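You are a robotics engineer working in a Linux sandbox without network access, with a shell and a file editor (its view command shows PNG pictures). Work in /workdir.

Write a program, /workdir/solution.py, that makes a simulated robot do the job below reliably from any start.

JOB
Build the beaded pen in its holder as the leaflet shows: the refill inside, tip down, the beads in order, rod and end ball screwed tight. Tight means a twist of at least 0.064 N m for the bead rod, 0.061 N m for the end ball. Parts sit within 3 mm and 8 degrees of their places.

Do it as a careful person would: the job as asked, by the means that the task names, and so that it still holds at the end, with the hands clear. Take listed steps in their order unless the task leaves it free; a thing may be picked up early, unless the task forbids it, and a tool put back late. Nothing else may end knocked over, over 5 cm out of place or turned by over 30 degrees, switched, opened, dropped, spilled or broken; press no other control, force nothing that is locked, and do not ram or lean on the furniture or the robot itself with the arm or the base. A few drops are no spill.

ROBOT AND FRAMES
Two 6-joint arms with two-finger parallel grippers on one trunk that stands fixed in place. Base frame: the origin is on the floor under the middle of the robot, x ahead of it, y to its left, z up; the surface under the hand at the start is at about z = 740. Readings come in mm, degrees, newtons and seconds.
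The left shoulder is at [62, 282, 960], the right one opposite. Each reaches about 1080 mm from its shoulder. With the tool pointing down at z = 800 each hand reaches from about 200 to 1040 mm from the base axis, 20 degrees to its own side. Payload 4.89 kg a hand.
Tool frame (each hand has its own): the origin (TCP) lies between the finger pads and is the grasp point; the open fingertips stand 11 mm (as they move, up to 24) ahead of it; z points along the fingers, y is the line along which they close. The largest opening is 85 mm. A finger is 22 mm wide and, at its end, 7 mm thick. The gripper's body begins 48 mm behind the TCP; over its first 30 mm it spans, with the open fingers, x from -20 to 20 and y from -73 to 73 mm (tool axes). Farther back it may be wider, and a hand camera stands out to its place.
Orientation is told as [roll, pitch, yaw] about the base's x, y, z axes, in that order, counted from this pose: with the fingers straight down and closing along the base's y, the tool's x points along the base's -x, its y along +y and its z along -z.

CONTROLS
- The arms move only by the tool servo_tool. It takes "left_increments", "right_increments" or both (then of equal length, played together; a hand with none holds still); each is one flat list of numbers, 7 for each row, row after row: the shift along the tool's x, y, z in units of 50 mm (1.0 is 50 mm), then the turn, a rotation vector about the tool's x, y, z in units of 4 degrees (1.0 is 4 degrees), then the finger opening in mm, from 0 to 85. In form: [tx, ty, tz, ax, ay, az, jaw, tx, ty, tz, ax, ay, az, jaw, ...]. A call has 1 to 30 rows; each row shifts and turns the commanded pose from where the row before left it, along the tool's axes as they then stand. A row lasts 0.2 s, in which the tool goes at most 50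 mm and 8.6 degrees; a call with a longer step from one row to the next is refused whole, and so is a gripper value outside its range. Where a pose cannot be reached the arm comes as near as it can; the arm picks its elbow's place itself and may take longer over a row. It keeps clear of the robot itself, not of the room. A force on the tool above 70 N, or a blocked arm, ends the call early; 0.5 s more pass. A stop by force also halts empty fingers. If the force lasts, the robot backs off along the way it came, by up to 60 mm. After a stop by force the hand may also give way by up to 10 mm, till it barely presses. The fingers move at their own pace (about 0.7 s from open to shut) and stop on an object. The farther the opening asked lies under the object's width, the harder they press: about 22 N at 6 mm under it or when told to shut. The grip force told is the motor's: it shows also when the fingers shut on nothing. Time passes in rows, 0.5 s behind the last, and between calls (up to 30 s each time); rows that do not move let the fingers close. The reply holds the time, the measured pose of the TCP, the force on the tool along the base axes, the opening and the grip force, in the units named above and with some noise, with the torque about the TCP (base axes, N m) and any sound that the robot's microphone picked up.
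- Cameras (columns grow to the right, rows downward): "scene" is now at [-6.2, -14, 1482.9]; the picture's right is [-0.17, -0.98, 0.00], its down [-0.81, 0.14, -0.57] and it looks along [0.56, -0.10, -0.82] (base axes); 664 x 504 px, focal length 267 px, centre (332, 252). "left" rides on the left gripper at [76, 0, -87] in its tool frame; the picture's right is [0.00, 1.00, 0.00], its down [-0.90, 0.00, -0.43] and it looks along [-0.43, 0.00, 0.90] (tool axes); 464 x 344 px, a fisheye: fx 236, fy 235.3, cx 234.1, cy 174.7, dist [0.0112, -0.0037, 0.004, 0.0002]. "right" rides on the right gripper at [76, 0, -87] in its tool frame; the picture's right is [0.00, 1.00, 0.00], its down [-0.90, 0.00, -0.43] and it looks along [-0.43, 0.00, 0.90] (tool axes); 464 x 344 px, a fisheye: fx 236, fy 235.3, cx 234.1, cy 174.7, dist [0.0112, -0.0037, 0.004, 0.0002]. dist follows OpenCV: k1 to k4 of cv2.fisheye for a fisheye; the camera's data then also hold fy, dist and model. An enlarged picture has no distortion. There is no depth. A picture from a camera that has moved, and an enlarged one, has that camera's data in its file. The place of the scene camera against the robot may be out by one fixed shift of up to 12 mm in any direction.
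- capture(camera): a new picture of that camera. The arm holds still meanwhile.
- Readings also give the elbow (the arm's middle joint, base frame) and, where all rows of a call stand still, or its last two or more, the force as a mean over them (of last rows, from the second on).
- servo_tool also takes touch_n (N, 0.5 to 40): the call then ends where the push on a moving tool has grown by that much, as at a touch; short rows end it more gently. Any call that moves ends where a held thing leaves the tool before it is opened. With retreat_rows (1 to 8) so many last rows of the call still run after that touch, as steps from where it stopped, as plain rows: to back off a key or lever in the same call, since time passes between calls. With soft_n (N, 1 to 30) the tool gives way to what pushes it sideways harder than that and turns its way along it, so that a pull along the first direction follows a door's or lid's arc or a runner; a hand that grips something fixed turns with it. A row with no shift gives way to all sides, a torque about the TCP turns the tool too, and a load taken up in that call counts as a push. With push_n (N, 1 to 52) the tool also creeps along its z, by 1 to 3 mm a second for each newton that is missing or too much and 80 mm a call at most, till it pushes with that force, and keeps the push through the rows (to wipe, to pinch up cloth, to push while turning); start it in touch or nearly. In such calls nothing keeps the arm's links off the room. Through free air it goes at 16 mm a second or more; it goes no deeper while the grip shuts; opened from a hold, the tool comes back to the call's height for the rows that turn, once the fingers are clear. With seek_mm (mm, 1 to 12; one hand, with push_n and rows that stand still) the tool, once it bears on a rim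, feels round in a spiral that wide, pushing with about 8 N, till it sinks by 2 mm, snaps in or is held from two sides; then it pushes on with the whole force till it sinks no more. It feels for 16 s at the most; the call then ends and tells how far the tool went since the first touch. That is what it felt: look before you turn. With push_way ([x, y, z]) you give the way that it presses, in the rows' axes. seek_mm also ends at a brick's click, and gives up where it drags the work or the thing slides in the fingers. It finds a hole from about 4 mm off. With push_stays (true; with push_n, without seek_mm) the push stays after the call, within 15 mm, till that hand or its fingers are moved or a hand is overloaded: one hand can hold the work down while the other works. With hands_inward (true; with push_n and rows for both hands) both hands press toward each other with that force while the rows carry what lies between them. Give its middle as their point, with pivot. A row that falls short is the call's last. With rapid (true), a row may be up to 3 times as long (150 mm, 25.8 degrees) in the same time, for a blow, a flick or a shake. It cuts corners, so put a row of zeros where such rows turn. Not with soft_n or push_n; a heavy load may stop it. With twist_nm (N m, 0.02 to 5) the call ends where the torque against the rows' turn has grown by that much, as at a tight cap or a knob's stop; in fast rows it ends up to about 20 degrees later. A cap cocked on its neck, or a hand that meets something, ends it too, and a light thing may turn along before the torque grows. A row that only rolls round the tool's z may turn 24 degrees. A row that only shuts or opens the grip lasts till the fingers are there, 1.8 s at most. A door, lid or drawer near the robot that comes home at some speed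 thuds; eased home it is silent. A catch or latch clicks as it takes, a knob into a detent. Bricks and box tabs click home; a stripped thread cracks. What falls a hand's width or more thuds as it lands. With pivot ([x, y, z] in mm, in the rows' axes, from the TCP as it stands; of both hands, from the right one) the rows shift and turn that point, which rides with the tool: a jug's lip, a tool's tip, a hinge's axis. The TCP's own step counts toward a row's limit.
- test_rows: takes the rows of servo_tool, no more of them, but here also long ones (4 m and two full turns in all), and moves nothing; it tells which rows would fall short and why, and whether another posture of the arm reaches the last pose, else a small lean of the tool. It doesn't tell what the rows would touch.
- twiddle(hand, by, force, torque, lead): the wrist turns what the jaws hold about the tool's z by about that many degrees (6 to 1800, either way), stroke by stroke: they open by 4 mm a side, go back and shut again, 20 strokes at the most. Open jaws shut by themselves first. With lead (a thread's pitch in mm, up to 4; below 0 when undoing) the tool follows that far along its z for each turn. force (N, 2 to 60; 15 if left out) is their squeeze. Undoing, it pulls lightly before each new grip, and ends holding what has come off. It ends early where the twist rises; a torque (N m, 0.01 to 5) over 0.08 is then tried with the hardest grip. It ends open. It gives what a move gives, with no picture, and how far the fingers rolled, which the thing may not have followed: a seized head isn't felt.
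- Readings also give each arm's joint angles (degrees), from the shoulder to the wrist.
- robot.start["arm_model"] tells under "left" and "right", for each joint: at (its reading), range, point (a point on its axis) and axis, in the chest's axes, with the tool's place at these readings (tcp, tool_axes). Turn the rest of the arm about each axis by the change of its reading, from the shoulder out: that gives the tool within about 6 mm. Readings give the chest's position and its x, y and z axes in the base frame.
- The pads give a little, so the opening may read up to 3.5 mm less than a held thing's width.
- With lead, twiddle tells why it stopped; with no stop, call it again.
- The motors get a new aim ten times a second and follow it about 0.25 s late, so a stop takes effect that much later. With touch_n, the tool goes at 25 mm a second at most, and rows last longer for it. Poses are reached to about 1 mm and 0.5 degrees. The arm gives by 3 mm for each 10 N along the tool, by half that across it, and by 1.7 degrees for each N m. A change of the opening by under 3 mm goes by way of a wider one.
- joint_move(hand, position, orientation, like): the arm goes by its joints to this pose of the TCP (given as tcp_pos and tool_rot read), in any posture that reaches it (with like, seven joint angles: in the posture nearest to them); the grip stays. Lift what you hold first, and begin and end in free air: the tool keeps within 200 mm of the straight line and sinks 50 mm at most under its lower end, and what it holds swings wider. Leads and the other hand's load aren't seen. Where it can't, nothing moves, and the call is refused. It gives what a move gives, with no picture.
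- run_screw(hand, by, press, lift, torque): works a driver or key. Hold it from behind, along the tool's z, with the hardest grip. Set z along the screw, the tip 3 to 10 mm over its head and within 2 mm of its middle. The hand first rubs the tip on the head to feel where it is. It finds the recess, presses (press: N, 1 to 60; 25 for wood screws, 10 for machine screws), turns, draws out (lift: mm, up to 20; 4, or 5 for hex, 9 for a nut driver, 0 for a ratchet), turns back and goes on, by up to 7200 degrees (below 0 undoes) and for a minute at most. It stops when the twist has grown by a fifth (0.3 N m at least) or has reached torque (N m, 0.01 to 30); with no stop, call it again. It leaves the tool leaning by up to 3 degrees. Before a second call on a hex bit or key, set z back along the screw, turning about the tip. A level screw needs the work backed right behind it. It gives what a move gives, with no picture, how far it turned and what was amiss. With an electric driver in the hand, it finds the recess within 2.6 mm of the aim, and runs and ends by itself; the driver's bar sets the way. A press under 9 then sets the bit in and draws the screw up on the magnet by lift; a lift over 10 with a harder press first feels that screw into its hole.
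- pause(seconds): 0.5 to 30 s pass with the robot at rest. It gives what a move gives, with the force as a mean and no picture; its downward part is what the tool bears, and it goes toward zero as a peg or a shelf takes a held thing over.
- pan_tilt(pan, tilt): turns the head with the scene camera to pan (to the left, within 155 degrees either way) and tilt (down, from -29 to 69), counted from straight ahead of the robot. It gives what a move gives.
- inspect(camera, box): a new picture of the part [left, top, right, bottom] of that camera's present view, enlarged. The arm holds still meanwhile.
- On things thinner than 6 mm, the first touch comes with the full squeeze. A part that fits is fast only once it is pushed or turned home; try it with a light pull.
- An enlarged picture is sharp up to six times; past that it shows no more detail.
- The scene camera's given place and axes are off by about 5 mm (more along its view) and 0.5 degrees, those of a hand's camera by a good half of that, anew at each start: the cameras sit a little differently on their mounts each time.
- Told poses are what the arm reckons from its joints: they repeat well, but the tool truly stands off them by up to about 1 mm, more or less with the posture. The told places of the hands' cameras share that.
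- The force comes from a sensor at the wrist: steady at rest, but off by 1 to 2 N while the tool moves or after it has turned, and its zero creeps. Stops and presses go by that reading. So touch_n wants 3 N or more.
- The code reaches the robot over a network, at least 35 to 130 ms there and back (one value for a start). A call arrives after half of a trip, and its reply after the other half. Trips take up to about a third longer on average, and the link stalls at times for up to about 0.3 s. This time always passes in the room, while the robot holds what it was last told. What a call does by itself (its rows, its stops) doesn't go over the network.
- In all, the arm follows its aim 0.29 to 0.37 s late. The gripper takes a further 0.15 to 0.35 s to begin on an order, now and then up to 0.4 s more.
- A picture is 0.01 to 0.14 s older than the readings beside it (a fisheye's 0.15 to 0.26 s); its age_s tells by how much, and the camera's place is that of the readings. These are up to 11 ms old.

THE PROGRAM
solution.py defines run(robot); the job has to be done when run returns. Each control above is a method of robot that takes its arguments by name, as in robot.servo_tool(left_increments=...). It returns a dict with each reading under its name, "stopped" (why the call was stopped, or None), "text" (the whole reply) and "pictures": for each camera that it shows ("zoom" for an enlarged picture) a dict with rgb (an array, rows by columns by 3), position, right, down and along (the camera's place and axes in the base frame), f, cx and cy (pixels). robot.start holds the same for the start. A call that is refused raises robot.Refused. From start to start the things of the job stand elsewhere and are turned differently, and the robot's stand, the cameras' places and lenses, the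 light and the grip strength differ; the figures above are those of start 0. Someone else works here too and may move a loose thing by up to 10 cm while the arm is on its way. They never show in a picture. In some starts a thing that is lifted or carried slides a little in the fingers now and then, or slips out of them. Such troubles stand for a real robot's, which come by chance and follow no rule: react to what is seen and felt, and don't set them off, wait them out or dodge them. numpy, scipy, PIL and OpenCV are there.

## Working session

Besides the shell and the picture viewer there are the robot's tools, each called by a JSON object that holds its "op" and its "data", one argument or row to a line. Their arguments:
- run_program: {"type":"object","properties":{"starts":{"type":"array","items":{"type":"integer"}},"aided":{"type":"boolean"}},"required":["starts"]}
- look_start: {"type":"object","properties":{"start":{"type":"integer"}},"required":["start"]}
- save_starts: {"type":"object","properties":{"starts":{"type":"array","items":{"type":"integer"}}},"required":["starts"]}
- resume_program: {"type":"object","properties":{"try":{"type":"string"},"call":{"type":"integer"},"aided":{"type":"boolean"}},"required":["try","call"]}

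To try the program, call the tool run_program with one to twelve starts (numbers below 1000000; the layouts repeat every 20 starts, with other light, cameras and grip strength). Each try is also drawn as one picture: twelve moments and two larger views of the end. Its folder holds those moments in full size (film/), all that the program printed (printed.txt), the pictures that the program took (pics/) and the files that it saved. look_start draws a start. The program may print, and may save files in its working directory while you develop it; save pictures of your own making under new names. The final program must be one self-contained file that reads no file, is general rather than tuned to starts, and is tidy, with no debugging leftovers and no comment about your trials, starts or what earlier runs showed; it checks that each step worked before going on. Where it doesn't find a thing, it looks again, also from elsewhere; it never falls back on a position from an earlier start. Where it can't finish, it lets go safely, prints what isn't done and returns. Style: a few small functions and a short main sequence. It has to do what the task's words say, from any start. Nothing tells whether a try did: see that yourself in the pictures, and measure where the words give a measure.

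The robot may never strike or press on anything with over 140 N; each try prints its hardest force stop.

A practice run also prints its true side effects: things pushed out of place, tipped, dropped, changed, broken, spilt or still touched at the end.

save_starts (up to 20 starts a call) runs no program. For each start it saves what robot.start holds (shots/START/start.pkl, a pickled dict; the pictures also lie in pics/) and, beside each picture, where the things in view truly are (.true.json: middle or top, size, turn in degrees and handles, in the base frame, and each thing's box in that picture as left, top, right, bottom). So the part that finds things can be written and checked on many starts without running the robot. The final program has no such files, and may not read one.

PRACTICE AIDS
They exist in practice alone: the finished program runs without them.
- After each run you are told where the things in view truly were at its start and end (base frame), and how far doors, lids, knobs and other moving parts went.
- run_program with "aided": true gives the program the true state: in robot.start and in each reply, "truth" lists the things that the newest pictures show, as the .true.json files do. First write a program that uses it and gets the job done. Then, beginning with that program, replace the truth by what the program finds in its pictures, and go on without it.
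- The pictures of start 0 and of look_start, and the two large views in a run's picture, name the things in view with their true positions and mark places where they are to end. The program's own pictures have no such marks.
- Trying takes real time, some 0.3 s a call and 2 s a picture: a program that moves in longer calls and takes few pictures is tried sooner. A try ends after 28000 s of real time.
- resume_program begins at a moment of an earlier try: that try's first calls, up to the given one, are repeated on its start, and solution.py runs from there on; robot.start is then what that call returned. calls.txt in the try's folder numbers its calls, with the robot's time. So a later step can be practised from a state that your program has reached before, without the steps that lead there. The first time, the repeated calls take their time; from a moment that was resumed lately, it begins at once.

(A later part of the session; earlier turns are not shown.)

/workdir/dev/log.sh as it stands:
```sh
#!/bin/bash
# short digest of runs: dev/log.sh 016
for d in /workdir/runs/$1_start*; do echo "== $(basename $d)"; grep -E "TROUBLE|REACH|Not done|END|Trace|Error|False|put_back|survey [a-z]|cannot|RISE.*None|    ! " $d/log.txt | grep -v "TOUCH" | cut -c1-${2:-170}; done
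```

```bash
cd /workdir && dev/log.sh 022 200
```

```text
== 022_start21
  TROUBLE in insert bead rod [137]: it does not go on
[137] put_back bead rod
    RISE bead rod None lean 1.0 
[149] survey bead rod
  TROUBLE in find bead rod [194]: it is not to be seen
[194] put_back bead rod
[194] survey bead rod
    cannot row 15, 16 (row 15: joint 5 at its end (1 is at the shoulder); short by 8.0 mm and 7.0 degrees; no cl
    cannot row 15, 16, 17 (row 15: the arm would meet the robot's body; short by 9.0 mm and 11.0 degrees; anothe
    ! 261 the twist at the wrist rose to the torque asked for ['fingers rolled: 1070.0', 'strokes: 8'] [598.57   6.46 862.63] F [-0.7, -7.7, -3.0] w 21.5
  TROUBLE in find pink bead [276]: it is not to be seen
[276] put_back pink bead
[276] survey pink bead
    ! 443 None ['fingers rolled: 1120.0', 'strokes: 7'] [599.59   7.78 927.87] F [-0.2, -10.7, -4.8] w 19.5
    ! 444 the twist at the wrist rose to the torque asked for ['fingers rolled: 208.0', 'strokes: 4'] [599.69   7.68 927.37] F [0.2, -3.6, -1.6] w 19.2
END built 9 troubles 3 calls 453 time 824.5 real 1275 cpu 110
== 022_start23
    ! 79 stopped in row 1 (right hand): the held thing left the tool; the commanded pose is now the measured one [] [449.52  -4.56 874.6 ] F [0.8, 0.5, -1.1] w 0.0
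    REACH stopped in row 1 (right hand): the held thing left the tool; the commanded pose is now the measured one goal [448.62  -4.26 934.1 ] yaw 57 tool [449.52  -4.56 874.6 ] yaw 57 [33.4, 20.0, 0.0
  TROUBLE in insert refill [79]: stopped in row 1 (right hand): the held thing left the tool; the commanded pose is now the measured one
[79] put_back refill
    RISE refill None lean 0.3 
[87] survey refill
    ! 132 stopped in row 1 (right hand): the held thing left the tool; the commanded pose is now the measured one [] [484.48 -35.27 868.13] F [1.2, -0.1, 0.1] w 0.0
    REACH stopped in row 1 (right hand): the held thing left the tool; the commanded pose is now the measured one goal [483.36 -35.24 939.83] yaw 55 tool [484.48 -35.27 868.13] yaw 54 [28.8, 21.0, 0.0
  TROUBLE in insert bead rod [132]: stopped in row 1 (right hand): the held thing left the tool; the commanded pose is now the measured one
[132] put_back bead rod
    RISE bead rod None lean 0.4 
[140] survey bead rod
    ! 177 the twist at the wrist rose to the torque asked for ['fingers rolled: 914.0', 'strokes: 7'] [600.41  77.12 862.37] F [-1.3, 1.8, 4.8] w 22.0
    cannot row 16 (row 16: the arm would meet the robot's body; short by 32.0 mm and 4.0 degrees; no clear postu
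    cannot row 16 (row 16: the arm would meet the robot's body; short by 24.0 mm and 4.0 degrees; no clear postu
    cannot row 16 (row 16: the arm would meet the robot's body; short by 34.0 mm and 4.0 degrees; no clear postu
    cannot row 16 (row 16: the arm would meet the robot's body; short by 12.0 mm and 2.0 degrees; no clear postu
    cannot row 17 (row 17: the arm would meet the robot's body; short by 28.0 mm and 2.0 degrees; no clear postu
    cannot row 4, 5, 6, 7, 8, 9, 10, 11, 12, 13 (row 4: the arm would meet the robot's body; short by 6.0 mm and
    cannot row 4, 5, 6, 7, 8, 9, 10, 11, 12, 13 (row 4: the arm would meet the robot's body; short by 11.0 mm an
  TROUBLE in find yellow bead [310]: it is not to be seen
[310] put_back yellow bead
[310] survey yellow bead
    ! 372 None ['fingers rolled: 1140.0', 'strokes: 7'] [600.54  77.69 926.8 ] F [-0.9, 1.4, 5.5] w 19.2
    ! 373 the twist at the wrist rose to the torque asked for ['fingers rolled: 193.0', 'strokes: 4'] [600.34  77.19 926.9 ] F [-0.4, 0.2, 1.9] w 19.6
END built 9 troubles 3 calls 382 time 709.0 real 1079 cpu 47
== 022_start24
    ! 122 the twist at the wrist rose to the torque asked for ['fingers rolled: 903.0', 'strokes: 7'] [564.42 113.93 862.07] F [-2.3, 0.6, -1.3] w 22.0
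    ! 294 None ['fingers rolled: 1130.0', 'strokes: 7'] [565.06 113.84 925.57] F [-3.6, 0.0, -0.9] w 19.2
    ! 295 the twist at the wrist rose to the torque asked for ['fingers rolled: 188.0', 'strokes: 4'] [565.06 113.64 925.77] F [-2.3, 0.7, -0.2] w 19.2
END built 9 troubles 0 calls 304 time 586.1 real 916 cpu 38
== 022_start26
    cannot row 7, 8, 9 (row 7: the arm would meet the other arm; short by 27.0 mm and 0.0 degrees; no clear post
    cannot row 7, 8, 9, 10 (row 7: the arm would meet the other arm; short by 10.0 mm and 0.0 degrees; no clear 
    cannot row 8, 9 (row 8: the arm would meet the other arm; short by 30.0 mm and 1.0 degrees; another posture 
    cannot row 7, 8, 9, 10 (row 7: the arm would meet the other arm; short by 13.0 mm and 1.0 degrees; no clear 
    cannot row 9, 10, 11, 12, 13 (row 9: the arm would meet the other arm; short by 12.0 mm and 7.0 degrees; no 
    ! 144 the twist at the wrist rose to the torque asked for ['fingers rolled: 925.0', 'strokes: 8'] [478.43  79.36 861.94] F [0.5, -1.1, 0.6] w 21.4
    ! 315 None ['fingers rolled: 1070.0', 'strokes: 7'] [477.92  79.65 927.07] F [4.3, -1.2, -0.3] w 19.1
    ! 316 the twist at the wrist rose to the torque asked for ['fingers rolled: 233.0', 'strokes: 4'] [478.02  79.95 927.47] F [1.0, 0.1, -0.2] w 19.1
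END built 9 troubles 0 calls 325 time 616.5 real 960 cpu 41
== 022_start27
    cannot row 4 (row 4: joint 3 at its end (1 is at the shoulder); short by 11.0 mm and 3.0 degrees; no clear p
    ! 123 the twist at the wrist rose to the torque asked for ['fingers rolled: 1009.0', 'strokes: 8'] [704.8   41.94 863.17] F [2.3, 1.1, 4.6] w 22.0
    cannot row 2 (row 2: joint 3 at its end (1 is at the shoulder); short by 23.0 mm and 0.0 degrees; another po
    cannot row 2 (row 2: joint 3 at its end (1 is at the shoulder); short by 23.0 mm and 0.0 degrees; another po
    cannot row 2 (row 2: joint 3 at its end (1 is at the shoulder); short by 20.0 mm and 0.0 degrees; another po
    ! 297 None ['fingers rolled: 1140.0', 'strokes: 7'] [704.64  42.52 926.57] F [4.3, 2.4, 8.3] w 19.2
    ! 298 the twist at the wrist rose to the torque asked for ['fingers rolled: 187.0', 'strokes: 4'] [704.24  42.22 925.37] F [1.2, 1.0, 2.9] w 19.5
END built 9 troubles 0 calls 307 time 617.6 real 931 cpu 39
== 022_start28
    ! 123 the twist at the wrist rose to the torque asked for ['fingers rolled: 897.0', 'strokes: 7'] [600.93 -63.82 863.04] F [-2.1, -3.2, 5.1] w 22.0
  TROUBLE in find pink bead [138]: it is not to be seen
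[138] put_back pink bead
[138] survey pink bead
    ! 304 None ['fingers rolled: 1130.0', 'strokes: 7'] [601.02 -62.91 925.1 ] F [-2.7, -4.8, 6.6] w 19.2
    ! 305 the twist at the wrist rose to the torque asked for ['fingers rolled: 212.0', 'strokes: 4'] [601.42 -63.61 925.3 ] F [-0.8, -2.2, 3.3] w 19.2
END built 9 troubles 1 calls 314 time 594.5 real 934 cpu 40
== 022_start29
    ! 122 the twist at the wrist rose to the torque asked for ['fingers rolled: 996.0', 'strokes: 8'] [563.68 183.79 861.23] F [1.3, -3.8, 7.1] w 22.0
    ! 292 None ['fingers rolled: 1110.0', 'strokes: 7'] [563.67 183.5  925.64] F [1.3, -6.2, 11.3] w 19.6
    ! 293 the twist at the wrist rose to the torque asked for ['fingers rolled: 265.0', 'strokes: 4'] [563.77 184.3  925.04] F [0.4, -1.7, 2.8] w 19.6
END built 9 troubles 0 calls 302 time 577.5 real 923 cpu 39
== 022_start31
  TROUBLE in find barrel [35]: it is not to be seen
[35] put_back barrel
[35] survey barrel
    cannot row 15, 16 (row 15: the arm would meet the robot's body; short by 10.0 mm and 1.0 degrees; no clear p
    cannot row 16 (row 16: the arm would meet the robot's body; short by 23.0 mm and 2.0 degrees; no clear postu
    cannot row 16, 17 (row 16: the arm would meet the robot's body; short by 28.0 mm and 1.0 degrees; no clear p
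    cannot row 3, 4, 5, 6, 7, 8, 9, 10, 11, 12, 13 (row 3: the arm would meet the robot's body; short by 10.0 mm
    cannot row 11, 12, 13, 14, 15, 16, 17, 18 (row 11: the arm would meet the robot's body; short by 9.0 mm and 
    cannot row 10, 11, 12, 13, 14, 15, 16 (row 10: the arm would meet the robot's body; short by 9.0 mm and 4.0 
    cannot row 11, 12, 13, 14, 15, 16, 17, 18, 19 (row 11: the arm would meet the robot's body; short by 13.0 mm
    cannot row 10, 11, 12, 13 (row 10: the arm would meet the robot's body; short by 15.0 mm and 7.0 degrees; no
    cannot row 11, 12, 13, 14, 15, 16, 17, 18, 19, 20, 21 (row 11: the arm would meet the robot's body; short by
    cannot row 9, 10, 11 (row 9: the arm would meet the robot's body; short by 4.0 mm and 2.0 degrees; no clear 
    cannot row 12, 13, 14, 15, 16, 17, 18, 19, 20, 21, 22, 23 (row 12: the arm would meet the robot's body; shor
    cannot row 9, 10 (row 9: the arm would meet the robot's body; short by 9.0 mm and 4.0 degrees; no clear post
    cannot row 13, 14, 15, 16, 17, 18, 19, 20, 21, 22, 23, 24, 25 (row 13: the arm would meet the robot's body; 
    cannot row 9, 10, 11, 12, 13, 14, 15, 16, 17 (row 9: the arm would meet the robot's body; short by 5.0 mm an
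    cannot row 14, 15, 16, 17, 18, 19, 20, 21, 22, 23, 24, 25, 26, 27 (row 14: the arm would meet the robot's bo
    cannot row 3, 4, 5, 6, 7, 8, 9, 10, 11, 12, 13, 14 (row 3: the arm would meet the robot's body; short by 8.0
    cannot row 3, 4, 5, 6, 7, 8, 9, 10, 11, 12, 13 (row 3: the arm would meet the robot's body; short by 14.0 mm
    cannot row 3, 4, 5, 6, 7, 8, 9, 10, 11, 12 (row 3: the arm would meet the robot's body; short by 9.0 mm and 
    cannot row 3, 4, 5, 6, 7, 8, 9, 10, 11, 12, 13, 14, 15, 16 (row 3: the arm would meet the robot's body; shor
    cannot row 6, 7, 8, 9, 10, 11, 12, 13, 14 (row 6: the arm would meet the robot's body; short by 9.0 mm and 8
    cannot row 3, 4, 5, 6, 7, 8, 9, 10, 11, 12, 13 (row 3: the arm would meet the robot's body; short by 18.0 mm
    cannot row 3, 4, 5, 6, 7, 8, 9, 10, 11 (row 3: the arm would meet the robot's body; short by 15.0 mm and 8.0
    cannot row 3, 4, 5, 6, 7, 8, 9, 10, 11, 12, 13, 14, 15 (row 3: the arm would meet the robot's body; short by
    cannot row 3, 4, 5, 6, 7, 8, 9, 10 (row 3: the arm would meet the robot's body; short by 10.0 mm and 6.0 deg
    cannot row 6, 7, 8, 9, 10, 11, 12, 13 (row 6: the arm would meet the robot's body; short by 10.0 mm and 8.0 
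    cannot row 2, 3, 4, 5, 6, 7, 8, 9, 10, 11, 12, 13 (row 2: the arm would meet the robot's body; short by 5.0 
  TROUBLE in find barrel [79]: it is not to be seen
[79] put_back barrel
[79] survey barrel
    ! 174 the twist at the wrist rose to the torque asked for ['fingers rolled: 916.0', 'strokes: 8'] [478.02  80.75 861.53] F [-1.1, 2.8, -0.6] w 20.8
    ! 346 None ['fingers rolled: 1070.0', 'strokes: 7'] [476.23  80.68 928.04] F [-4.4, 8.6, -1.3] w 19.2
    ! 347 the twist at the wrist rose to the torque asked for ['fingers rolled: 231.0', 'strokes: 4'] [477.23  79.68 927.94] F [-1.0, 1.3, -0.1] w 19.2
END built 9 troubles 2 calls 356 time 674.2 real 1046 cpu 57
== 022_start33
    ! 128 the twist at the wrist rose to the torque asked for ['fingers rolled: 886.0', 'strokes: 7'] [ 479.33 -269.19  862.3 ] F [-3.6, -1.0, -0.7] w 21.8
    cannot row 16 (row 16: the arm would meet the robot's body; short by 33.0 mm and 0.0 degrees; no clear postu
    cannot row 18 (row 18: the arm would meet the robot's body; short by 25.0 mm and 0.0 degrees; no clear postu
    cannot row 14 (row 14: the arm would meet the robot's body; short by 34.0 mm and 0.0 degrees; no clear postu
    cannot row 12 (row 12: the arm would meet the robot's body; short by 43.0 mm and 0.0 degrees; no clear postu
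    cannot row 20 (row 20: the arm would meet the robot's body; short by 11.0 mm and 0.0 degrees; no clear postu
    cannot row 10 (row 10: the arm would meet the robot's body; short by 24.0 mm and 0.0 degrees; no clear postu
    cannot row 4, 5, 6, 7, 8, 9, 10, 11, 12, 13 (row 4: the arm would meet the robot's body; short by 6.0 mm and
    cannot row 4, 5, 6, 7, 8, 9, 10, 11, 12, 13 (row 4: the arm would meet the robot's body; short by 11.0 mm an
    cannot row 4, 5, 6, 7, 8, 9, 10, 11 (row 4: the arm would meet the robot's body; short by 8.0 mm and 7.0 deg
    cannot row 5, 6, 7, 8, 9, 10, 11, 12, 13, 14, 15 (row 5: the arm would meet the robot's body; short by 4.0 m
    cannot row 15 (row 15: the arm would meet the robot's body; short by 37.0 mm and 0.0 degrees; no clear postu
    cannot row 17 (row 17: the arm would meet the robot's body; short by 35.0 mm and 0.0 degrees; no clear postu
    cannot row 13, 14 (row 13: the arm would meet the robot's body; short by 23.0 mm and 0.0 degrees; no clear p
    cannot row 12 (row 12: the arm would meet the robot's body; short by 25.0 mm and 0.0 degrees; no clear postu
    cannot row 19 (row 19: the arm would meet the robot's body; short by 28.0 mm and 0.0 degrees; no clear postu
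    cannot row 10 (row 10: the arm would meet the robot's body; short by 11.0 mm and 0.0 degrees; no clear postu
    cannot row 20 (row 20: the arm would meet the robot's body; short by 15.0 mm and 0.0 degrees; no clear postu
    cannot row 4, 5, 6, 7, 8, 9, 10, 11, 12, 13 (row 4: the arm would meet the robot's body; short by 6.0 mm and
    cannot row 4, 5, 6, 7, 8, 9, 10, 11, 12, 13 (row 4: the arm would meet the robot's body; short by 11.0 mm an
    cannot row 4, 5, 6, 7, 8, 9, 10, 11 (row 4: the arm would meet the robot's body; short by 8.0 mm and 8.0 deg
    cannot row 5, 6, 7, 8, 9, 10, 11, 12, 13, 14, 15 (row 5: the arm would meet the robot's body; short by 5.0 m
    ! 321 None ['fingers rolled: 1120.0', 'strokes: 7'] [ 479.7  -266.84  925.93] F [-5.0, -0.9, -1.4] w 19.1
    ! 322 the twist at the wrist rose to the torque asked for ['fingers rolled: 209.0', 'strokes: 4'] [ 479.   -266.64  925.73] F [-2.6, -0.3, -0.2] w 19.1
END built 9 troubles 0 calls 331 time 591.8 real 935 cpu 39
== 022_start35
    ! 80 stopped in row 8 (right hand): the held thing left the tool; the commanded pose is now the measured one ['heard: thud'] [564.81  41.23 926.37] F [-0.2, -0.4, 0.0] w 0.0
    REACH stopped in row 8 (right hand): the held thing left the tool; the commanded pose is now the measured one goal [565.17  41.97 926.51] yaw 41 tool [564.81  41.23 926.37] yaw 41 [31.4, 29.3, 0.0
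  TROUBLE in insert refill [80]: stopped in row 8 (right hand): the held thing left the tool; the commanded pose is now the measured one
[80] put_back refill
    RISE refill None lean 0.6 
[88] survey refill
  TROUBLE in pick refill [106]: the hand cannot get there
[106] put_back refill
[106] survey refill
  TROUBLE in pick refill [124]: the hand cannot get there
[124] put_back refill
[124] survey refill
  TROUBLE in pick refill [142]: the hand cannot get there
[142] put_back refill
[142] survey refill
  TROUBLE in pick refill [160]: the hand cannot get there
[160] put_back refill
[160] survey refill
  TROUBLE in pick refill [191]: the hand cannot get there
[191] put_back refill
[191] survey refill
  TROUBLE in pick refill [209]: the hand cannot get there
[209] put_back refill
[209] survey refill
  TROUBLE in pick refill [227]: the hand cannot get there
[227] put_back refill
[227] survey refill
  TROUBLE in pick refill [245]: the hand cannot get there
[245] put_back refill
[245] survey refill
  TROUBLE in pick refill [263]: the hand cannot get there
[263] put_back refill
[263] survey refill
  TROUBLE in pick refill [281]: the hand cannot get there
[281] put_back refill
[281] survey refill
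  TROUBLE in pick refill [299]: the hand cannot get there
[299] put_back refill
  TROUBLE in add refill [299]: the refill could not be put in its place
Not done: refill, bead rod, pink bead, first spacer, dotted bead, second spacer, yellow bead, end ball - the refill could not be put in its place
END built 1 troubles 13 calls 300 time 481.9 real 762 cpu 149
```

```bash
cd /workdir && grep -v "cannot" runs/022_start35/log.txt | cut -c1-220 | head -120
```

```text
    survey 1 wood [ 0.12 -0.34  5.32]
[6] calibrate 
    fit2 calibrate m=0.96 at [564.4   39.56 793.7 ] tilt 0.0 d [ -6.6  -10.69  -0.  ] [ 0.   0.  10.8]
    fit3 calibrate m=0.94 at [564.42  39.37 793.7 ] tilt 0.0 d [ 0.02 -0.19  0.  ] [0.  0.  4.8]
    fit4 calibrate m=0.93 at [564.43  39.37 793.7 ] tilt 0.0 d [ 0.03 -0.19 -0.  ] [  0.   0. -15.]
    fit5 calibrate m=0.83 at [564.45  39.35 793.7 ] tilt 0.0 d [ 0.05 -0.21 -0.  ] [ 0.   0.  17.7]
    fit6 calibrate m=0.97 at [564.98  39.87 791.33] tilt 0.0 d [ 0.56  0.5  -2.37] [0.  0.  0.1]
    fit7 calibrate m=0.84 at [563.55  40.69 793.7 ] tilt 0.0 d [-0.85  1.14  0.  ] [0.  0.  4.6]
    fit8 calibrate m=0.84 at [563.5   40.68 793.7 ] tilt 0.0 d [-0.9   1.12 -0.  ] [  0.    0.  -14.6]
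    fit9 calibrate m=0.58 at [563.33  40.66 793.7 ] tilt 0.0 d [-1.07  1.11 -0.  ] [ 0.  0. 16.]
    fit10 calibrate m=0.96 at [564.54  40.58 791.49] tilt 0.0 d [ 0.99 -0.11 -2.21] [0.  0.  0.4]
    fit11 calibrate m=0.87 at [564.11  40.84 793.7 ] tilt 0.0 d [-0.3   1.28  0.  ] [0.  0.  5.2]
    fit12 calibrate m=0.87 at [564.11  40.84 793.7 ] tilt 0.0 d [-0.3   1.28 -0.  ] [  0.    0.  -14.7]
    fit13 calibrate m=0.79 at [564.18  40.96 793.7 ] tilt 0.0 d [-0.22  1.4  -0.  ] [ 0.   0.  18.9]
    fit14 calibrate m=0.87 at [564.15  40.8  794.04] tilt 0.0 d [ 0.04 -0.04  0.34] [ 0.  0. -0.]
    fit15 calibrate m=0.73 at [564.93  39.2  793.7 ] tilt 0.0 d [ 0.52 -0.36  0.  ] [0.  0.  4.5]
    fit16 calibrate m=0.72 at [564.9   39.16 793.7 ] tilt 0.0 d [ 0.5 -0.4  0. ] [  0.    0.  -13.5]
    fit17 calibrate m=0.52 at [565.    38.88 793.7 ] tilt 0.0 d [ 0.59 -0.67 -0.  ] [ 0.  0. 12.]
    fit18 calibrate m=0.88 at [564.91  40.22 791.31] tilt 0.0 d [-0.02  1.02 -2.39] [0.  0.  0.6]
    fit19 calibrate m=0.98 at [564.09  39.19 793.7 ] tilt 0.0 d [-0.32 -0.36  0.  ] [0.  0.  4.6]
    fit20 calibrate m=0.97 at [564.08  39.19 793.7 ] tilt 0.0 d [-0.32 -0.37 -0.  ] [  0.    0.  -15.1]
    fit21 calibrate m=0.76 at [564.06  39.23 793.7 ] tilt 0.0 d [-0.35 -0.32  0.  ] [ 0.   0.  16.5]
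    fit22 calibrate m=0.99 at [565.1   40.07 792.26] tilt 0.0 d [ 1.01  0.88 -1.44] [0.  0.  0.4]
    fit23 calibrate m=0.94 at [565.54  40.12 793.7 ] tilt 0.0 d [1.13 0.57 0.  ] [0.  0.  5.2]
    fit24 calibrate m=0.93 at [565.53  40.11 793.7 ] tilt 0.0 d [ 1.13  0.55 -0.  ] [  0.    0.  -14.5]
    fit25 calibrate m=0.82 at [565.55  40.11 793.7 ] tilt 0.0 d [ 1.14  0.56 -0.  ] [ 0.   0.  18.6]
    fit26 calibrate m=0.98 at [566.06  40.46 792.29] tilt 0.0 d [ 0.53  0.34 -1.41] [ 0.   0.  -0.4]
    fit27 calibrate m=0.87 at [565.68  39.31 793.7 ] tilt 0.0 d [ 1.28 -0.24  0.  ] [0.  0.  4.5]
    fit28 calibrate m=0.84 at [565.69  39.3  793.7 ] tilt 0.0 d [ 1.29 -0.25 -0.  ] [  0.    0.  -14.9]
    fit29 calibrate m=0.67 at [565.63  39.35 793.7 ] tilt 0.0 d [ 1.23 -0.2   0.  ] [ 0.  0. 18.]
    fit30 calibrate m=0.98 at [565.72  40.26 791.61] tilt 0.0 d [ 0.04  0.95 -2.09] [0.  0.  0.9]
    fit31 calibrate m=0.92 at [565.37  41.02 793.44] tilt 0.0 d [0. 0. 0.] [ 0.   0.  15.3]
    fit32 calibrate m=0.92 at [565.37  41.02 793.44] tilt 0.0 d [0. 0. 0.] [ 0.   0.  -4.5]
    fit33 calibrate m=0.88 at [565.37  41.02 793.44] tilt 0.0 d [0. 0. 0.] [  0.    0.  -20.7]
    fit34 calibrate m=1.00 at [565.35  42.33 747.74] tilt 0.0 d [-0.02  1.31  0.  ] [0.  0.  4.3]
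    holder [565.37  41.02 739.74] 15.3 fix [ 0.33  0.41 -0.96] [-0.31  0.04  0.22] facing 41.0
[30] survey 
    survey 35 wood [ 0.14 -0.33  5.24]
[35] add barrel
[35] find barrel
    fit36 examine m=0.58 at [421.6  216.48 797.21] tilt 0.6 d [-2.71  3.11  0.47] [ 0.3 -0.5 -3.1]
    fit37 examine m=0.81 at [421.5  216.52 797.09] tilt 0.3 d [-2.82  3.16  0.35] [ 0.2 -0.2  8. ]
    fit38 examine m=0.81 at [421.5  216.56 797.07] tilt 0.3 d [-2.82  3.19  0.33] [  0.3  -0.2 -11.6]
    tint barrel True [-0.46  0.14] [-0.5   0.14]
[41] pick barrel
    fit39 pick m=0.91 at [421.41 216.05 806.09] tilt 0.3 d [-0.05 -0.45  0.  ] [-0.  0. -0.]
    tool [420.87 216.13 866.97] yaw 58 tilt 0 w 13.2 held [ 0.32 -0.   16.27] [-0.  0. -1.] foot [-93.25 206.99  50.96]
[47] insert barrel
    fit40 measure_held m=0.79 at [566.09  40.82 870.89] tilt 1.0 d [-0.23 -0.01  0.51] [ 0.1  0.5 -0.1]
    ! 53 TOUCH [] [565.72  40.77 852.57] F [0.3, -0.5, -1.5] w 12.8
[53] rock barrel
    rocked [565.12  40.77 824.77] [0.3, -0.4, 0.6] 12.8
    tool [565.12  40.77 824.77] yaw 45 tilt 1 w 12.8 held [ 0.08 -0.01 16.78] [-0.01  0.01 -1.  ] foot [-0.09 -0.11  8.25]
[56] on_pen barrel
    fit41 on_pen m=0.78 at [565.21  41.45 808.24] tilt 0.8 d [-0.16  0.43 -0.5 ] [ 0.3 -0.7  0. ]
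    tint barrel True [-0.55  0.16] [-0.48  0.11]
    fit42 measure_mouth m=0.76 at [565.15  41.54 826.35] tilt 0.5 d [0.16 0.2  0.21] [-0. -0. -0.]
    RISE barrel 0.51 lean 0.6 
[64] add refill
[64] find refill
    fit43 examine m=0.90 at [461.79 194.06 820.  ] tilt 1.7 d [-0.6  -1.3   0.26] [-0.9  1.5 -0. ]
    tint refill True [-0.25  0.78] [-0.22  0.66]
[71] pick refill
    fit44 pick m=0.85 at [461.34 193.35 812.  ] tilt 1.7 d [-0.23 -0.6   0.  ] [-0.  0. -0.]
    tool [461.71 193.53 874.07] yaw 40 tilt 0 w 5.6 held [ 0.7   0.   17.36] [-0.03 -0.   -1.  ] foot [-62.46 173.4   52.79]
[77] insert refill
    ! 80 stopped in row 8 (right hand): the held thing left the tool; the commanded pose is now the measured one ['heard: thud'] [564.81  41.23 926.37] F [-0.2, -0.4, 0.0] w 0.0
    REACH stopped in row 8 (right hand): the held thing left the tool; the commanded pose is now the measured one goal [565.17  41.97 926.51] yaw 41 tool [564.81  41.23 926.37] yaw 41 [31.4, 29.3, 0.0, 85.6, 116.7, 90.6,
  TROUBLE in insert refill [80]: stopped in row 8 (right hand): the held thing left the tool; the commanded pose is now the measured one
[80] put_back refill
[82] on_pen refill
    fit45 on_pen m=0.28 at [564.95  41.16 824.46] tilt 1.3 d [-0.19 -0.4  -3.27] [-0.8  0.3 -0. ]
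    RISE refill None lean 0.6 
[88] find refill
[88] survey refill
    survey 46 wood [ 0.14 -0.33  5.18]
    fit48 examine m=0.70 at [588.81 159.14 743.2 ] tilt 91.8 d [-0.84 -2.35  0.66] [0.9 1.9 8.1]
    fit49 examine m=0.69 at [588.79 159.2  743.26] tilt 91.8 d [-0.86 -2.29  0.72] [  1.4   2.2 -11.8]
    fit65 examine m=0.52 at [589.18 159.67 742.02] tilt 83.4 d [-0.47 -1.82 -0.52] [-3.8 -6.1 20.6]
    tint refill True [-0.41  0.93] [-0.32  0.82]
[106] pick refill
[106] put_back refill
[106] find refill
[106] survey refill
    survey 66 wood [ 0.18 -0.39  5.03]
    fit68 examine m=0.68 at [589.09 159.41 742.59] tilt 90.5 d [-0.16 -0.09  0.05] [-1.   0.5  8.4]
    fit69 examine m=0.67 at [589.11 159.44 742.57] tilt 90.6 d [-0.14 -0.06  0.03] [ -0.2   0.6 -11.5]
    fit85 examine m=0.49 at [588.77 158.88 742.95] tilt 80.9 d [-0.49 -0.62  0.41] [-1.4 -9.  19. ]
    tint refill True [-0.49  1.01] [-0.37  0.87]
[124] pick refill
[124] put_back refill
[124] find refill
[124] survey refill
    survey 86 wood [ 0.14 -0.33  5.25]
    fit88 examine m=0.67 at [589.26 159.24 742.69] tilt 90.6 d [ 0.78 -1.55  0.16] [-0.1  0.6  8.4]
    fit89 examine m=0.67 at [589.27 159.27 742.68] tilt 90.6 d [ 0.78 -1.53  0.14] [  0.2   0.7 -11.5]
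    fit95 examine m=0.48 at [597.74 170.17 745.69] tilt 85.1 d [9.26 9.38 3.15] [ 3.9  3.1 -5.6]
    fit105 examine m=0.49 at [589.6  159.48 741.87] tilt 83.8 d [ 1.12 -1.31 -0.67] [-3.2 -5.8 20.2]
    tint refill True [-0.43  0.94] [-0.3  0.8]
[142] pick refill
[142] put_back refill
[142] find refill
[142] survey refill
    survey 106 wood [ 0.14 -0.36  5.01]
    fit108 examine m=0.67 at [589.01 159.11 742.82] tilt 90.4 d [-0.82 -0.26  0.28] [0.7 0.4 8.4]
    fit109 examine m=0.66 at [589.02 159.12 742.78] tilt 90.5 d [-0.81 -0.26  0.24] [  1.    0.7 -11.6]
    fit125 examine m=0.52 at [589.39 159.48 741.65] tilt 81.4 d [-0.44  0.11 -0.89] [-3.8 -8.  18.1]
    tint refill True [-0.44  0.97] [-0.32  0.84]
[160] pick refill
[160] put_back refill
[160] find refill
[160] survey refill
    survey 126 wood [ 0.14 -0.33  5.3 ]
    fit147 examine m=0.64 at [589.29 159.47 743.14] tilt 90.7 d [-0.63 -1.4   0.6 ] [0.3 0.7 8.6]
    fit148 examine m=0.64 at [589.27 159.46 743.16] tilt 90.7 d [-0.65 -1.41  0.62] [  0.4   0.8 -11.4]
    tint refill True [-0.45  0.95] [-0.39  0.88]
[191] pick refill
[191] put_back refill
[191] find refill
[191] survey refill
```

View /workdir/runs/022_start35/film.png

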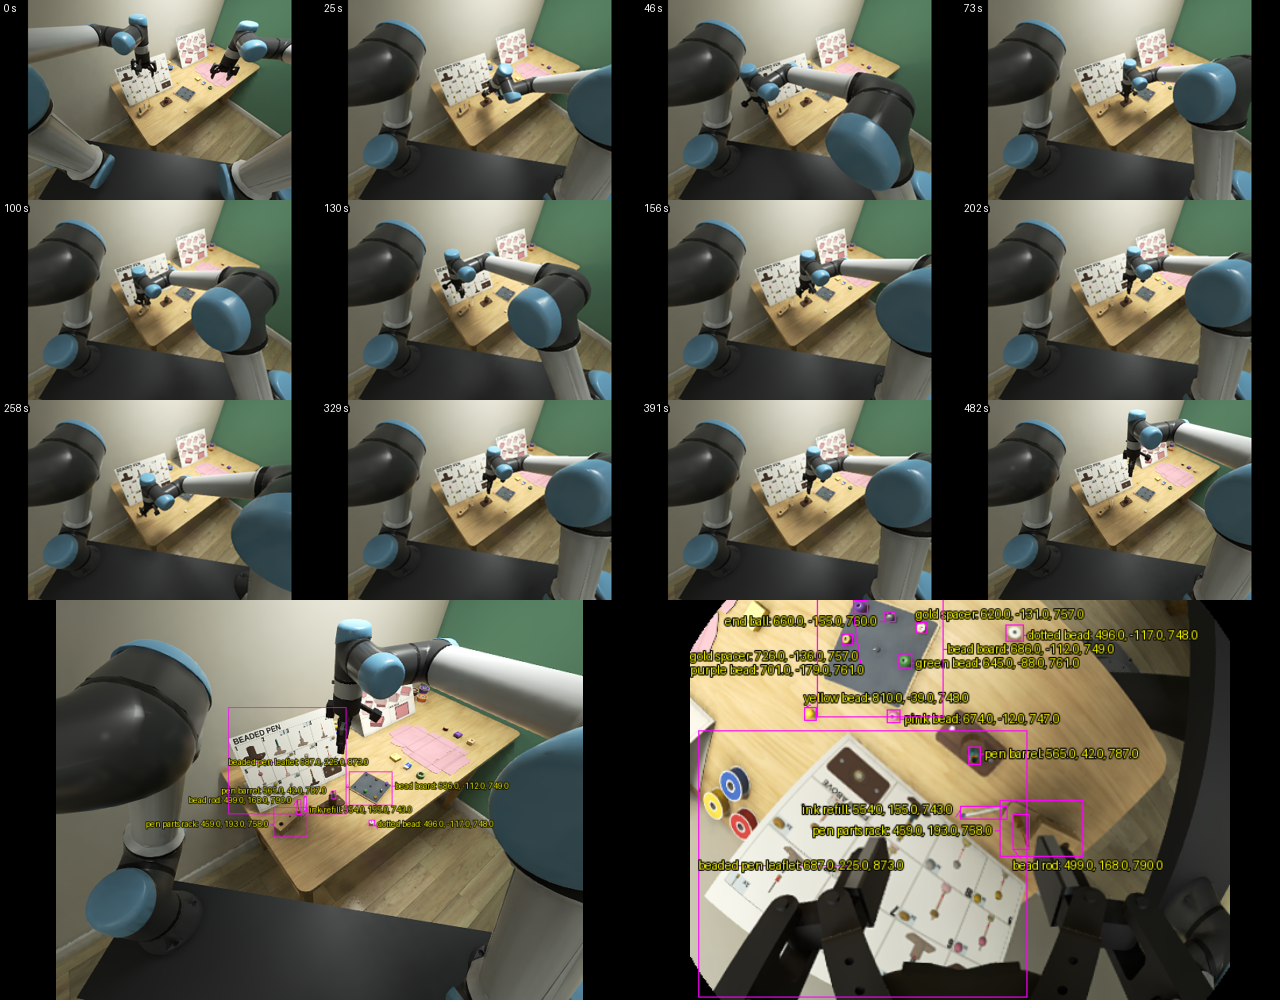

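```bash
cd /workdir && grep -v "cannot" runs/022_start21/log.txt | cut -c1-220 | awk '/add bead rod/,/add first spacer/' | head -150; ls runs/022_start21 | head -80
```

```text
[90] add bead rod
[90] find bead rod
    fit49 examine m=0.70 at [503.45  78.46 763.92] tilt 0.1 d [-0.87 -0.63  0.07] [ 0.1  0.  -0. ]
    tint bead rod True [ 0.16 -0.64] [ 0.19 -0.84]
[96] pick bead rod
    fit50 pick m=0.74 at [503.9   78.66 805.92] tilt 0.1 d [0.43 0.28 0.  ] [ 0.  0. -0.]
    tool [503.31  78.56 867.8 ] yaw 36 tilt 0 w 2.8 held [-0.48  0.   16.88] [ 0.01 -0.   -1.  ] foot [-75.17  95.14  51.67]
[102] insert bead rod
    fit51 measure_held m=0.61 at [599.87   5.85 916.44] tilt 0.9 d [-0.1  -0.16 -0.65] [0.  0.7 0.2]
    fit52 measure_mouth m=0.74 at [600.04   6.28 826.26] tilt 0.5 d [-0.09  0.48  0.01] [-0.  0. -0.]
    ! 108 TOUCH [] [599.3    6.25 900.07] F [-0.4, 0.7, 1.8] w 2.8
    fit53 measure_held m=0.61 at [599.88   7.35 915.03] tilt 1.1 d [ 0.19 -0.06 -0.29] [-0.   0.2  0.1]
    fit54 measure_mouth m=0.40 at [600.47   6.82 826.25] tilt 1.0 d [0.43 0.54 0.01] [0. 0. 0.]
    ! 112 TOUCH [] [599.4    6.55 899.97] F [-0.2, 0.1, 1.1] w 2.8
    fit55 measure_held m=0.61 at [599.61   7.46 915.42] tilt 1.2 d [ 0.31 -0.   -0.48] [0.  0.1 0.2]
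    fit56 measure_mouth m=0.41 at [600.14   6.63 826.23] tilt 1.0 d [ 0.1   0.34 -0.01] [0. 0. 0.]
    ! 116 TOUCH [] [599.6    6.75 900.27] F [0.3, -0.2, 1.5] w 2.8
    fit57 measure_held m=0.59 at [599.73   7.51 914.36] tilt 1.3 d [-0.06 -0.    0.15] [-0.   0.1  0.1]
    fit58 measure_held m=0.60 at [599.8    7.75 914.03] tilt 1.4 d [-0.31 -0.02  0.48] [-0.   0.3  0. ]
    fit59 measure_held m=0.59 at [599.8    7.77 914.01] tilt 1.4 d [-0.33 -0.01  0.51] [-0.   0.3 -0.1]
    fit60 measure_held m=0.59 at [599.78   7.66 914.15] tilt 1.4 d [-0.22 -0.01  0.37] [-0.   0.2 -0.1]
    fit61 measure_mouth m=0.42 at [600.15   6.45 826.25] tilt 1.0 d [0.11 0.17 0.01] [0. 0. 0.]
    ! 120 TOUCH [] [599.5    7.75 899.97] F [0.0, 0.0, 1.5] w 2.8
    fit62 measure_held m=0.54 at [599.65   7.94 915.41] tilt 1.9 d [-0.13 -0.02 -0.05] [0. 1. 0.]
    fit63 measure_held m=0.58 at [599.6    7.72 915.7 ] tilt 1.8 d [ 0.09 -0.01 -0.34] [0.  0.8 0. ]
    fit64 measure_held m=0.58 at [599.73   8.25 914.97] tilt 2.1 d [-0.45 -0.02  0.39] [-0.   1.2 -0.2]
    fit65 measure_held m=0.56 at [599.66   7.97 915.37] tilt 1.9 d [-0.16 -0.02 -0.01] [ 0.   1.  -0.2]
    fit66 measure_mouth m=0.44 at [599.6    6.13 826.24] tilt 1.0 d [-0.44 -0.15 -0.  ] [0. 0. 0.]
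    ! 124 TOUCH [] [598.41   7.47 899.77] F [0.4, -1.4, 1.3] w 2.8
    fit67 measure_held m=0.61 at [600.3    8.23 914.86] tilt 2.1 d [-0.4   0.18  0.06] [0.  1.1 0.2]
    fit68 measure_mouth m=0.44 at [599.96   6.41 826.25] tilt 1.0 d [-0.08  0.12  0.01] [0. 0. 0.]
    ! 128 TOUCH [] [600.6    5.58 899.78] F [-1.0, 1.0, 1.1] w 2.8
    fit69 measure_held m=0.60 at [599.72   7.78 914.8 ] tilt 1.9 d [ 0.03 -0.08  0.31] [-0.   0.7 -0.1]
    fit70 measure_held m=0.60 at [599.81   8.12 914.37] tilt 2.2 d [-0.3  -0.08  0.75] [-0.   0.9 -0.1]
    fit71 measure_held m=0.61 at [599.76   7.96 914.57] tilt 2.1 d [-0.14 -0.07  0.55] [-0.   0.8 -0.1]
    fit72 measure_held m=0.60 at [599.77   8.04 914.46] tilt 2.1 d [-0.22 -0.07  0.66] [-0.   0.8 -0.2]
    fit73 measure_mouth m=0.44 at [600.45   6.33 826.25] tilt 1.0 d [0.41 0.05 0.01] [0. 0. 0.]
    ! 132 TOUCH [] [599.17   3.97 899.71] F [0.2, 0.5, 1.8] w 2.8
    fit74 measure_held m=0.60 at [599.75   7.15 915.44] tilt 0.9 d [-0.08 -0.02 -0.17] [ 0.  -0.2 -0. ]
    fit75 measure_mouth m=0.44 at [600.52   7.32 826.26] tilt 1.0 d [0.48 1.04 0.02] [0. 0. 0.]
    ! 136 TOUCH [] [599.67   7.61 901.76] F [-0.6, -0.9, -3.8] w 2.8
  TROUBLE in insert bead rod [137]: it does not go on
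[137] put_back bead rod
    ! 141 TOUCH [] [503.47  78.81 835.86] F [0.3, 0.4, 0.8] w 2.8
[143] on_pen bead rod
    fit76 on_pen m=0.15 at [595.99   4.3  884.64] tilt 1.3 d [-3.97 -2.92  3.6 ] [-0.  -0.7  0. ]
    RISE bead rod None lean 1.0 
[149] find bead rod
[149] survey bead rod
    survey 77 wood [ 0.09 -0.29  5.46]
    fit89 examine m=0.47 at [483.8   71.42 745.66] tilt 93.7 d [-1.41  2.52 -1.03] [ 2.8 -2.8  9.2]
    fit90 examine m=0.48 at [483.83  71.59 745.43] tilt 93.3 d [-1.39  2.69 -1.27] [  2.3  -2.4 -10.6]
  TROUBLE in find bead rod [194]: it is not to be seen
[194] put_back bead rod
[194] find bead rod
[194] survey bead rod
    survey 135 wood [ 0.14 -0.33  5.13]
    fit147 examine m=0.60 at [480.18  65.16 752.25] tilt 99.0 d [ 0.48 -2.59  5.56] [ 4.4 -7.9  6.2]
    fit148 examine m=0.59 at [480.18  65.18 752.27] tilt 99.0 d [ 0.48 -2.57  5.58] [  5.8  -7.  -13.7]
    tint bead rod True [ 0.06 -0.61] [ 0.12 -0.63]
[213] pick bead rod
    fit155 pick m=0.64 at [443.25  46.87 745.71] tilt 99.0 d [ 0.32 -0.01  0.  ] [-0. -0.  0.]
    tool [441.98  46.4  812.66] yaw 26 tilt 12 w 2.8 held [ 3.61  0.   21.88] [ 1.   -0.   -0.05] foot [-84.03  90.89  61.31]
[220] insert bead rod
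    fit156 measure_held m=0.54 at [600.04   7.52 914.14] tilt 4.9 d [-0.6  -0.14  0.  ] [-0.  -5.6  0.4]
    fit157 measure_held m=0.55 at [600.25   7.04 913.85] tilt 5.4 d [-0.87 -0.11  0.54] [-0.  -6.1  0.4]
    fit158 measure_held m=0.58 at [600.32   6.82 913.73] tilt 5.6 d [-0.98 -0.08  0.76] [-0.2 -6.3  0.3]
    fit159 measure_held m=0.58 at [600.42   6.72 913.65] tilt 5.7 d [-1.06 -0.13  0.91] [ 0.1 -6.4  0.5]
    fit160 measure_mouth m=0.61 at [600.21   4.94 826.27] tilt 1.0 d [ 0.17 -1.35  0.03] [0. 0. 0.]
    ! 228 TOUCH [] [589.63  23.08 894.37] F [0.0, 0.0, 3.1] w 2.8
    fit161 measure_held m=0.58 at [600.75   4.29 915.14] tilt 1.0 d [0.24 0.16 0.22] [ 0.2 -0.5 -0.2]
    fit162 measure_held m=0.41 at [600.66   3.99 914.21] tilt 20.6 d [-0.71  0.38  0.41] [  0.2 -20.1  -0.7]
    fit163 measure_held m=0.43 at [600.74   4.3  914.52] tilt 20.6 d [-0.39  0.17  0.19] [ -0.1 -20.1   0. ]
    fit164 measure_held m=0.41 at [600.77   3.66 913.94] tilt 20.9 d [-0.99  0.42  0.75] [ -0.  -20.4  -0.9]
    fit165 measure_mouth m=0.66 at [599.64   5.13 826.23] tilt 0.4 d [-0.57  0.19 -0.01] [-0. -0. -0.]
    ! 232 TOUCH [] [588.62  23.67 893.62] F [-0.2, 0.0, 2.4] w 2.8
    fit166 measure_held m=0.62 at [600.1    4.57 917.22] tilt 4.2 d [1.87 0.   0.79] [0.2 4.3 0.3]
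    fit167 measure_mouth m=0.61 at [599.57   5.   826.23] tilt 0.5 d [-0.07 -0.13 -0.01] [ 0. -0. -0.]
    ! 236 TOUCH [] [588.91  24.08 883.6 ] F [-0.3, -0.6, 2.2] w 2.8
    fit168 measure_held m=0.57 at [598.89   5.06 913.35] tilt 4.3 d [-2.25 -0.03 -0.75] [ 0.1 -4.1 -0.1]
    fit169 measure_held m=0.61 at [599.38   4.09 912.76] tilt 5.3 d [-2.82 -0.04  0.34] [ 0.3 -5.1 -0.2]
    fit170 measure_held m=0.61 at [599.36   4.12 912.79] tilt 5.3 d [-2.8  -0.03  0.31] [ 0.  -5.  -0.2]
    fit171 measure_held m=0.61 at [599.69   3.49 912.39] tilt 6.0 d [-3.18 -0.03  1.03] [ 0.1 -5.7 -0.2]
    fit172 measure_mouth m=0.49 at [599.57   4.59 826.25] tilt 0.6 d [ 0.   -0.42  0.  ] [-0.  0. -0.]
    ! 240 TOUCH [] [587.92  24.89 893.89] F [-0.3, 0.4, 3.2] w 2.8
    fit173 measure_held m=0.52 at [599.81   4.48 915.1 ] tilt 0.8 d [-0.21 -0.22  0.32] [-0.1 -0.3  0.2]
    fit174 measure_held m=0.45 at [599.52   4.88 915.12] tilt 20.7 d [-0.15 -0.15 -0.16] [  0.1 -20.7   0.2]
    fit175 measure_held m=0.43 at [599.45   5.06 915.2 ] tilt 20.5 d [-0.07 -0.16 -0.35] [  0.2 -20.4   0.2]
    fit176 measure_held m=0.40 at [599.14   5.67 915.47] tilt 18.3 d [ 0.24 -0.17 -1.02] [  0.2 -18.2   0.1]
    fit177 measure_mouth m=0.50 at [599.78   4.91 826.21] tilt 0.6 d [ 0.22 -0.09 -0.03] [-0.  0. -0.]
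    ! 244 TOUCH [] [588.17  24.49 893.88] F [0.2, 0.5, 2.4] w 2.8
    fit178 measure_held m=0.53 at [599.24   2.89 915.47] tilt 4.5 d [ 0.17 -0.01  1.89] [-0.1  4.9 -0. ]
    fit179 measure_held m=0.54 at [600.13   1.11 914.6 ] tilt 3.3 d [-0.81 -0.    3.83] [ 0.1  3.6 -0.1]
    fit180 measure_held m=0.53 at [600.02   1.33 914.69] tilt 3.4 d [-0.7  -0.    3.59] [-0.1  3.7 -0. ]
    fit181 measure_held m=0.54 at [600.01   1.34 914.68] tilt 3.4 d [-0.71 -0.    3.58] [-0.   3.7 -0. ]
    fit182 measure_mouth m=0.73 at [599.96   5.22 826.24] tilt 0.6 d [ 0.4   0.22 -0.  ] [-0.  0. -0.]
    ! 248 TOUCH [] [589.14  26.87 880.09] F [-0.2, 0.6, 1.4] w 2.8
    tool [589.14  26.87 880.09] yaw 117 tilt 89 w 2.8 held [ 2.82 -0.24 24.36] [ 1.    0.   -0.03] foot [ 0.72 -0.09 82.42]
[248] catch_thread bead rod
[250] on_pen bead rod
    fit183 on_pen m=0.75 at [599.16   7.16 883.49] tilt 0.8 d [-0.65  2.03  2.44] [-0.8 -0.3  0. ]
    tint bead rod True [ 0.11 -0.58] [ 0.16 -0.63]
    RISE bead rod 3.44 lean 1.0 
[257] tighten bead rod
    ! 261 the twist at the wrist rose to the torque asked for ['fingers rolled: 1070.0', 'strokes: 8'] [598.57   6.46 862.63] F [-0.7, -7.7, -3.0] w 21.5
    tight True
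[263] on_pen bead rod
    fit184 on_pen m=0.71 at [599.9    5.49 880.35] tilt 0.1 d [ 0.71 -1.53 -0.68] [ 0.9  0.4 -0. ]
    tint bead rod True [ 0.11 -0.54] [ 0.17 -0.74]
    RISE bead rod 0.31 lean 0.1 
[270] add pink bead
[270] find pink bead
    fit185 examine m=0.49 at [ 567.07 -160.01  747.37] tilt 0.0 d [-2.19 -1.06  0.17] [0. 0. 0.]
  TROUBLE in find pink bead [276]: it is not to be seen
[276] put_back pink bead
[276] find pink bead
[276] survey pink bead
    survey 186 wood [ 0.1  -0.28  5.43]
    fit187 examine m=0.97 at [ 583.49 -107.47  746.74] tilt 0.0 d [-0.81 -1.09 -0.46] [0. 0. 0.]
    tint pink bead True [0.32 0.45] [0.33 0.39]
    bore [-0.  0. -1.] 1.7
    fit188 examine m=0.94 at [ 583.51 -107.45  746.66] tilt 178.9 d [ 0.02  0.03 -0.07] [ 0.7 -0.4 -0.1]
[287] pick pink bead
    fit189 pick m=0.84 at [ 583.39 -107.67  746.66] tilt 178.9 d [-0.12 -0.23  0.  ] [0. 0. 0.]
    tool [ 583.63 -107.88  791.7 ] yaw 36 tilt 0 w 16.5 held [ 0.41 -0.   19.94] [ 0.02 -0.01 -1.  ] foot [ -44.58 -105.63   24.47]
[293] insert pink bead
    fit190 measure_held m=0.81 at [600.44   6.15 931.29] tilt 0.9 d [-0.44 -0.13  0.34] [0.4 0.8 0.9]
    fit191 measure_mouth m=0.67 at [599.94   5.35 907.73] tilt 0.1 d [ 0.09 -0.14 -0.02] [ 0.  0. -0.]
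    tool [600.48   5.7  876.76] yaw 37 tilt 1 w 16.5 held [-0.02 -0.13 20.27] [ 0.01 -0.   -1.  ] foot [  0.54  -0.19 109.29]
[301] on_pen pink bead
    fit192 on_pen m=0.87 at [600.39   5.19 853.31] tilt 0.9 d [ 0.38 -0.15 -0.29] [-0.5 -0.6  0. ]
    tint pink bead True [0.31 0.46] [0.37 0.44]
    fit193 measure_mouth m=0.61 at [600.16   5.67 907.75] tilt 0.2 d [-0.4   0.56 -0.  ] [-0.  0.  0.]
    RISE pink bead 0.71 lean 0.1 
[307] add first spacer
calls.txt
film
film.png
fit001_survey.png
fit035_survey.png
fit036a_examine.jpg
fit036b_examine.jpg
fit037a_examine.jpg
fit037b_examine.jpg
fit038a_examine.jpg
fit038b_examine.jpg
fit039a_pick.jpg
fit040a_measure_held.jpg
fit041a_on_pen.jpg
fit041b_on_pen.jpg
fit042a_measure_mouth.jpg
fit042b_measure_mouth.jpg
fit043a_examine.jpg
fit043b_examine.jpg
fit044a_pick.jpg
fit045a_measure_held.jpg
fit046a_measure_mouth.jpg
fit047a_on_pen.jpg
fit047b_on_pen.jpg
fit048a_measure_mouth.jpg
fit048b_measure_mouth.jpg
fit049a_examine.jpg
fit049b_examine.jpg
fit050a_pick.jpg
fit051a_measure_held.jpg
fit052a_measure_mouth.jpg
fit053a_measure_held.jpg
fit054a_measure_mouth.jpg
fit055a_measure_held.jpg
fit056a_measure_mouth.jpg
fit057a_measure_held.jpg
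fit058a_measure_held.jpg
fit059a_measure_held.jpg
fit060a_measure_held.jpg
fit061a_measure_mouth.jpg
fit062a_measure_held.jpg
fit063a_measure_held.jpg
fit064a_measure_held.jpg
fit065a_measure_held.jpg
fit066a_measure_mouth.jpg
fit067a_measure_held.jpg
fit068a_measure_mouth.jpg
fit069a_measure_held.jpg
fit070a_measure_held.jpg
fit071a_measure_held.jpg
fit072a_measure_held.jpg
fit073a_measure_mouth.jpg
fit074a_measure_held.jpg
fit075a_measure_mouth.jpg
fit076a_on_pen.jpg
fit076b_on_pen.jpg
fit077_survey.png
fit089a_examine.jpg
fit089b_examine.jpg
fit090a_examine.jpg
fit090b_examine.jpg
fit135_survey.png
fit147a_examine.jpg
fit147b_examine.jpg
fit148a_examine.jpg
fit148b_examine.jpg
fit155a_pick.jpg
fit156a_measure_held.jpg
fit157a_measure_held.jpg
fit158a_measure_held.jpg
fit159a_measure_held.jpg
fit160a_measure_mouth.jpg
fit161a_measure_held.jpg
fit162a_measure_held.jpg
fit163a_measure_held.jpg
fit164a_measure_held.jpg
fit165a_measure_mouth.jpg
fit166a_measure_held.jpg
fit167a_measure_mouth.jpg
fit168a_measure_held.jpg
```

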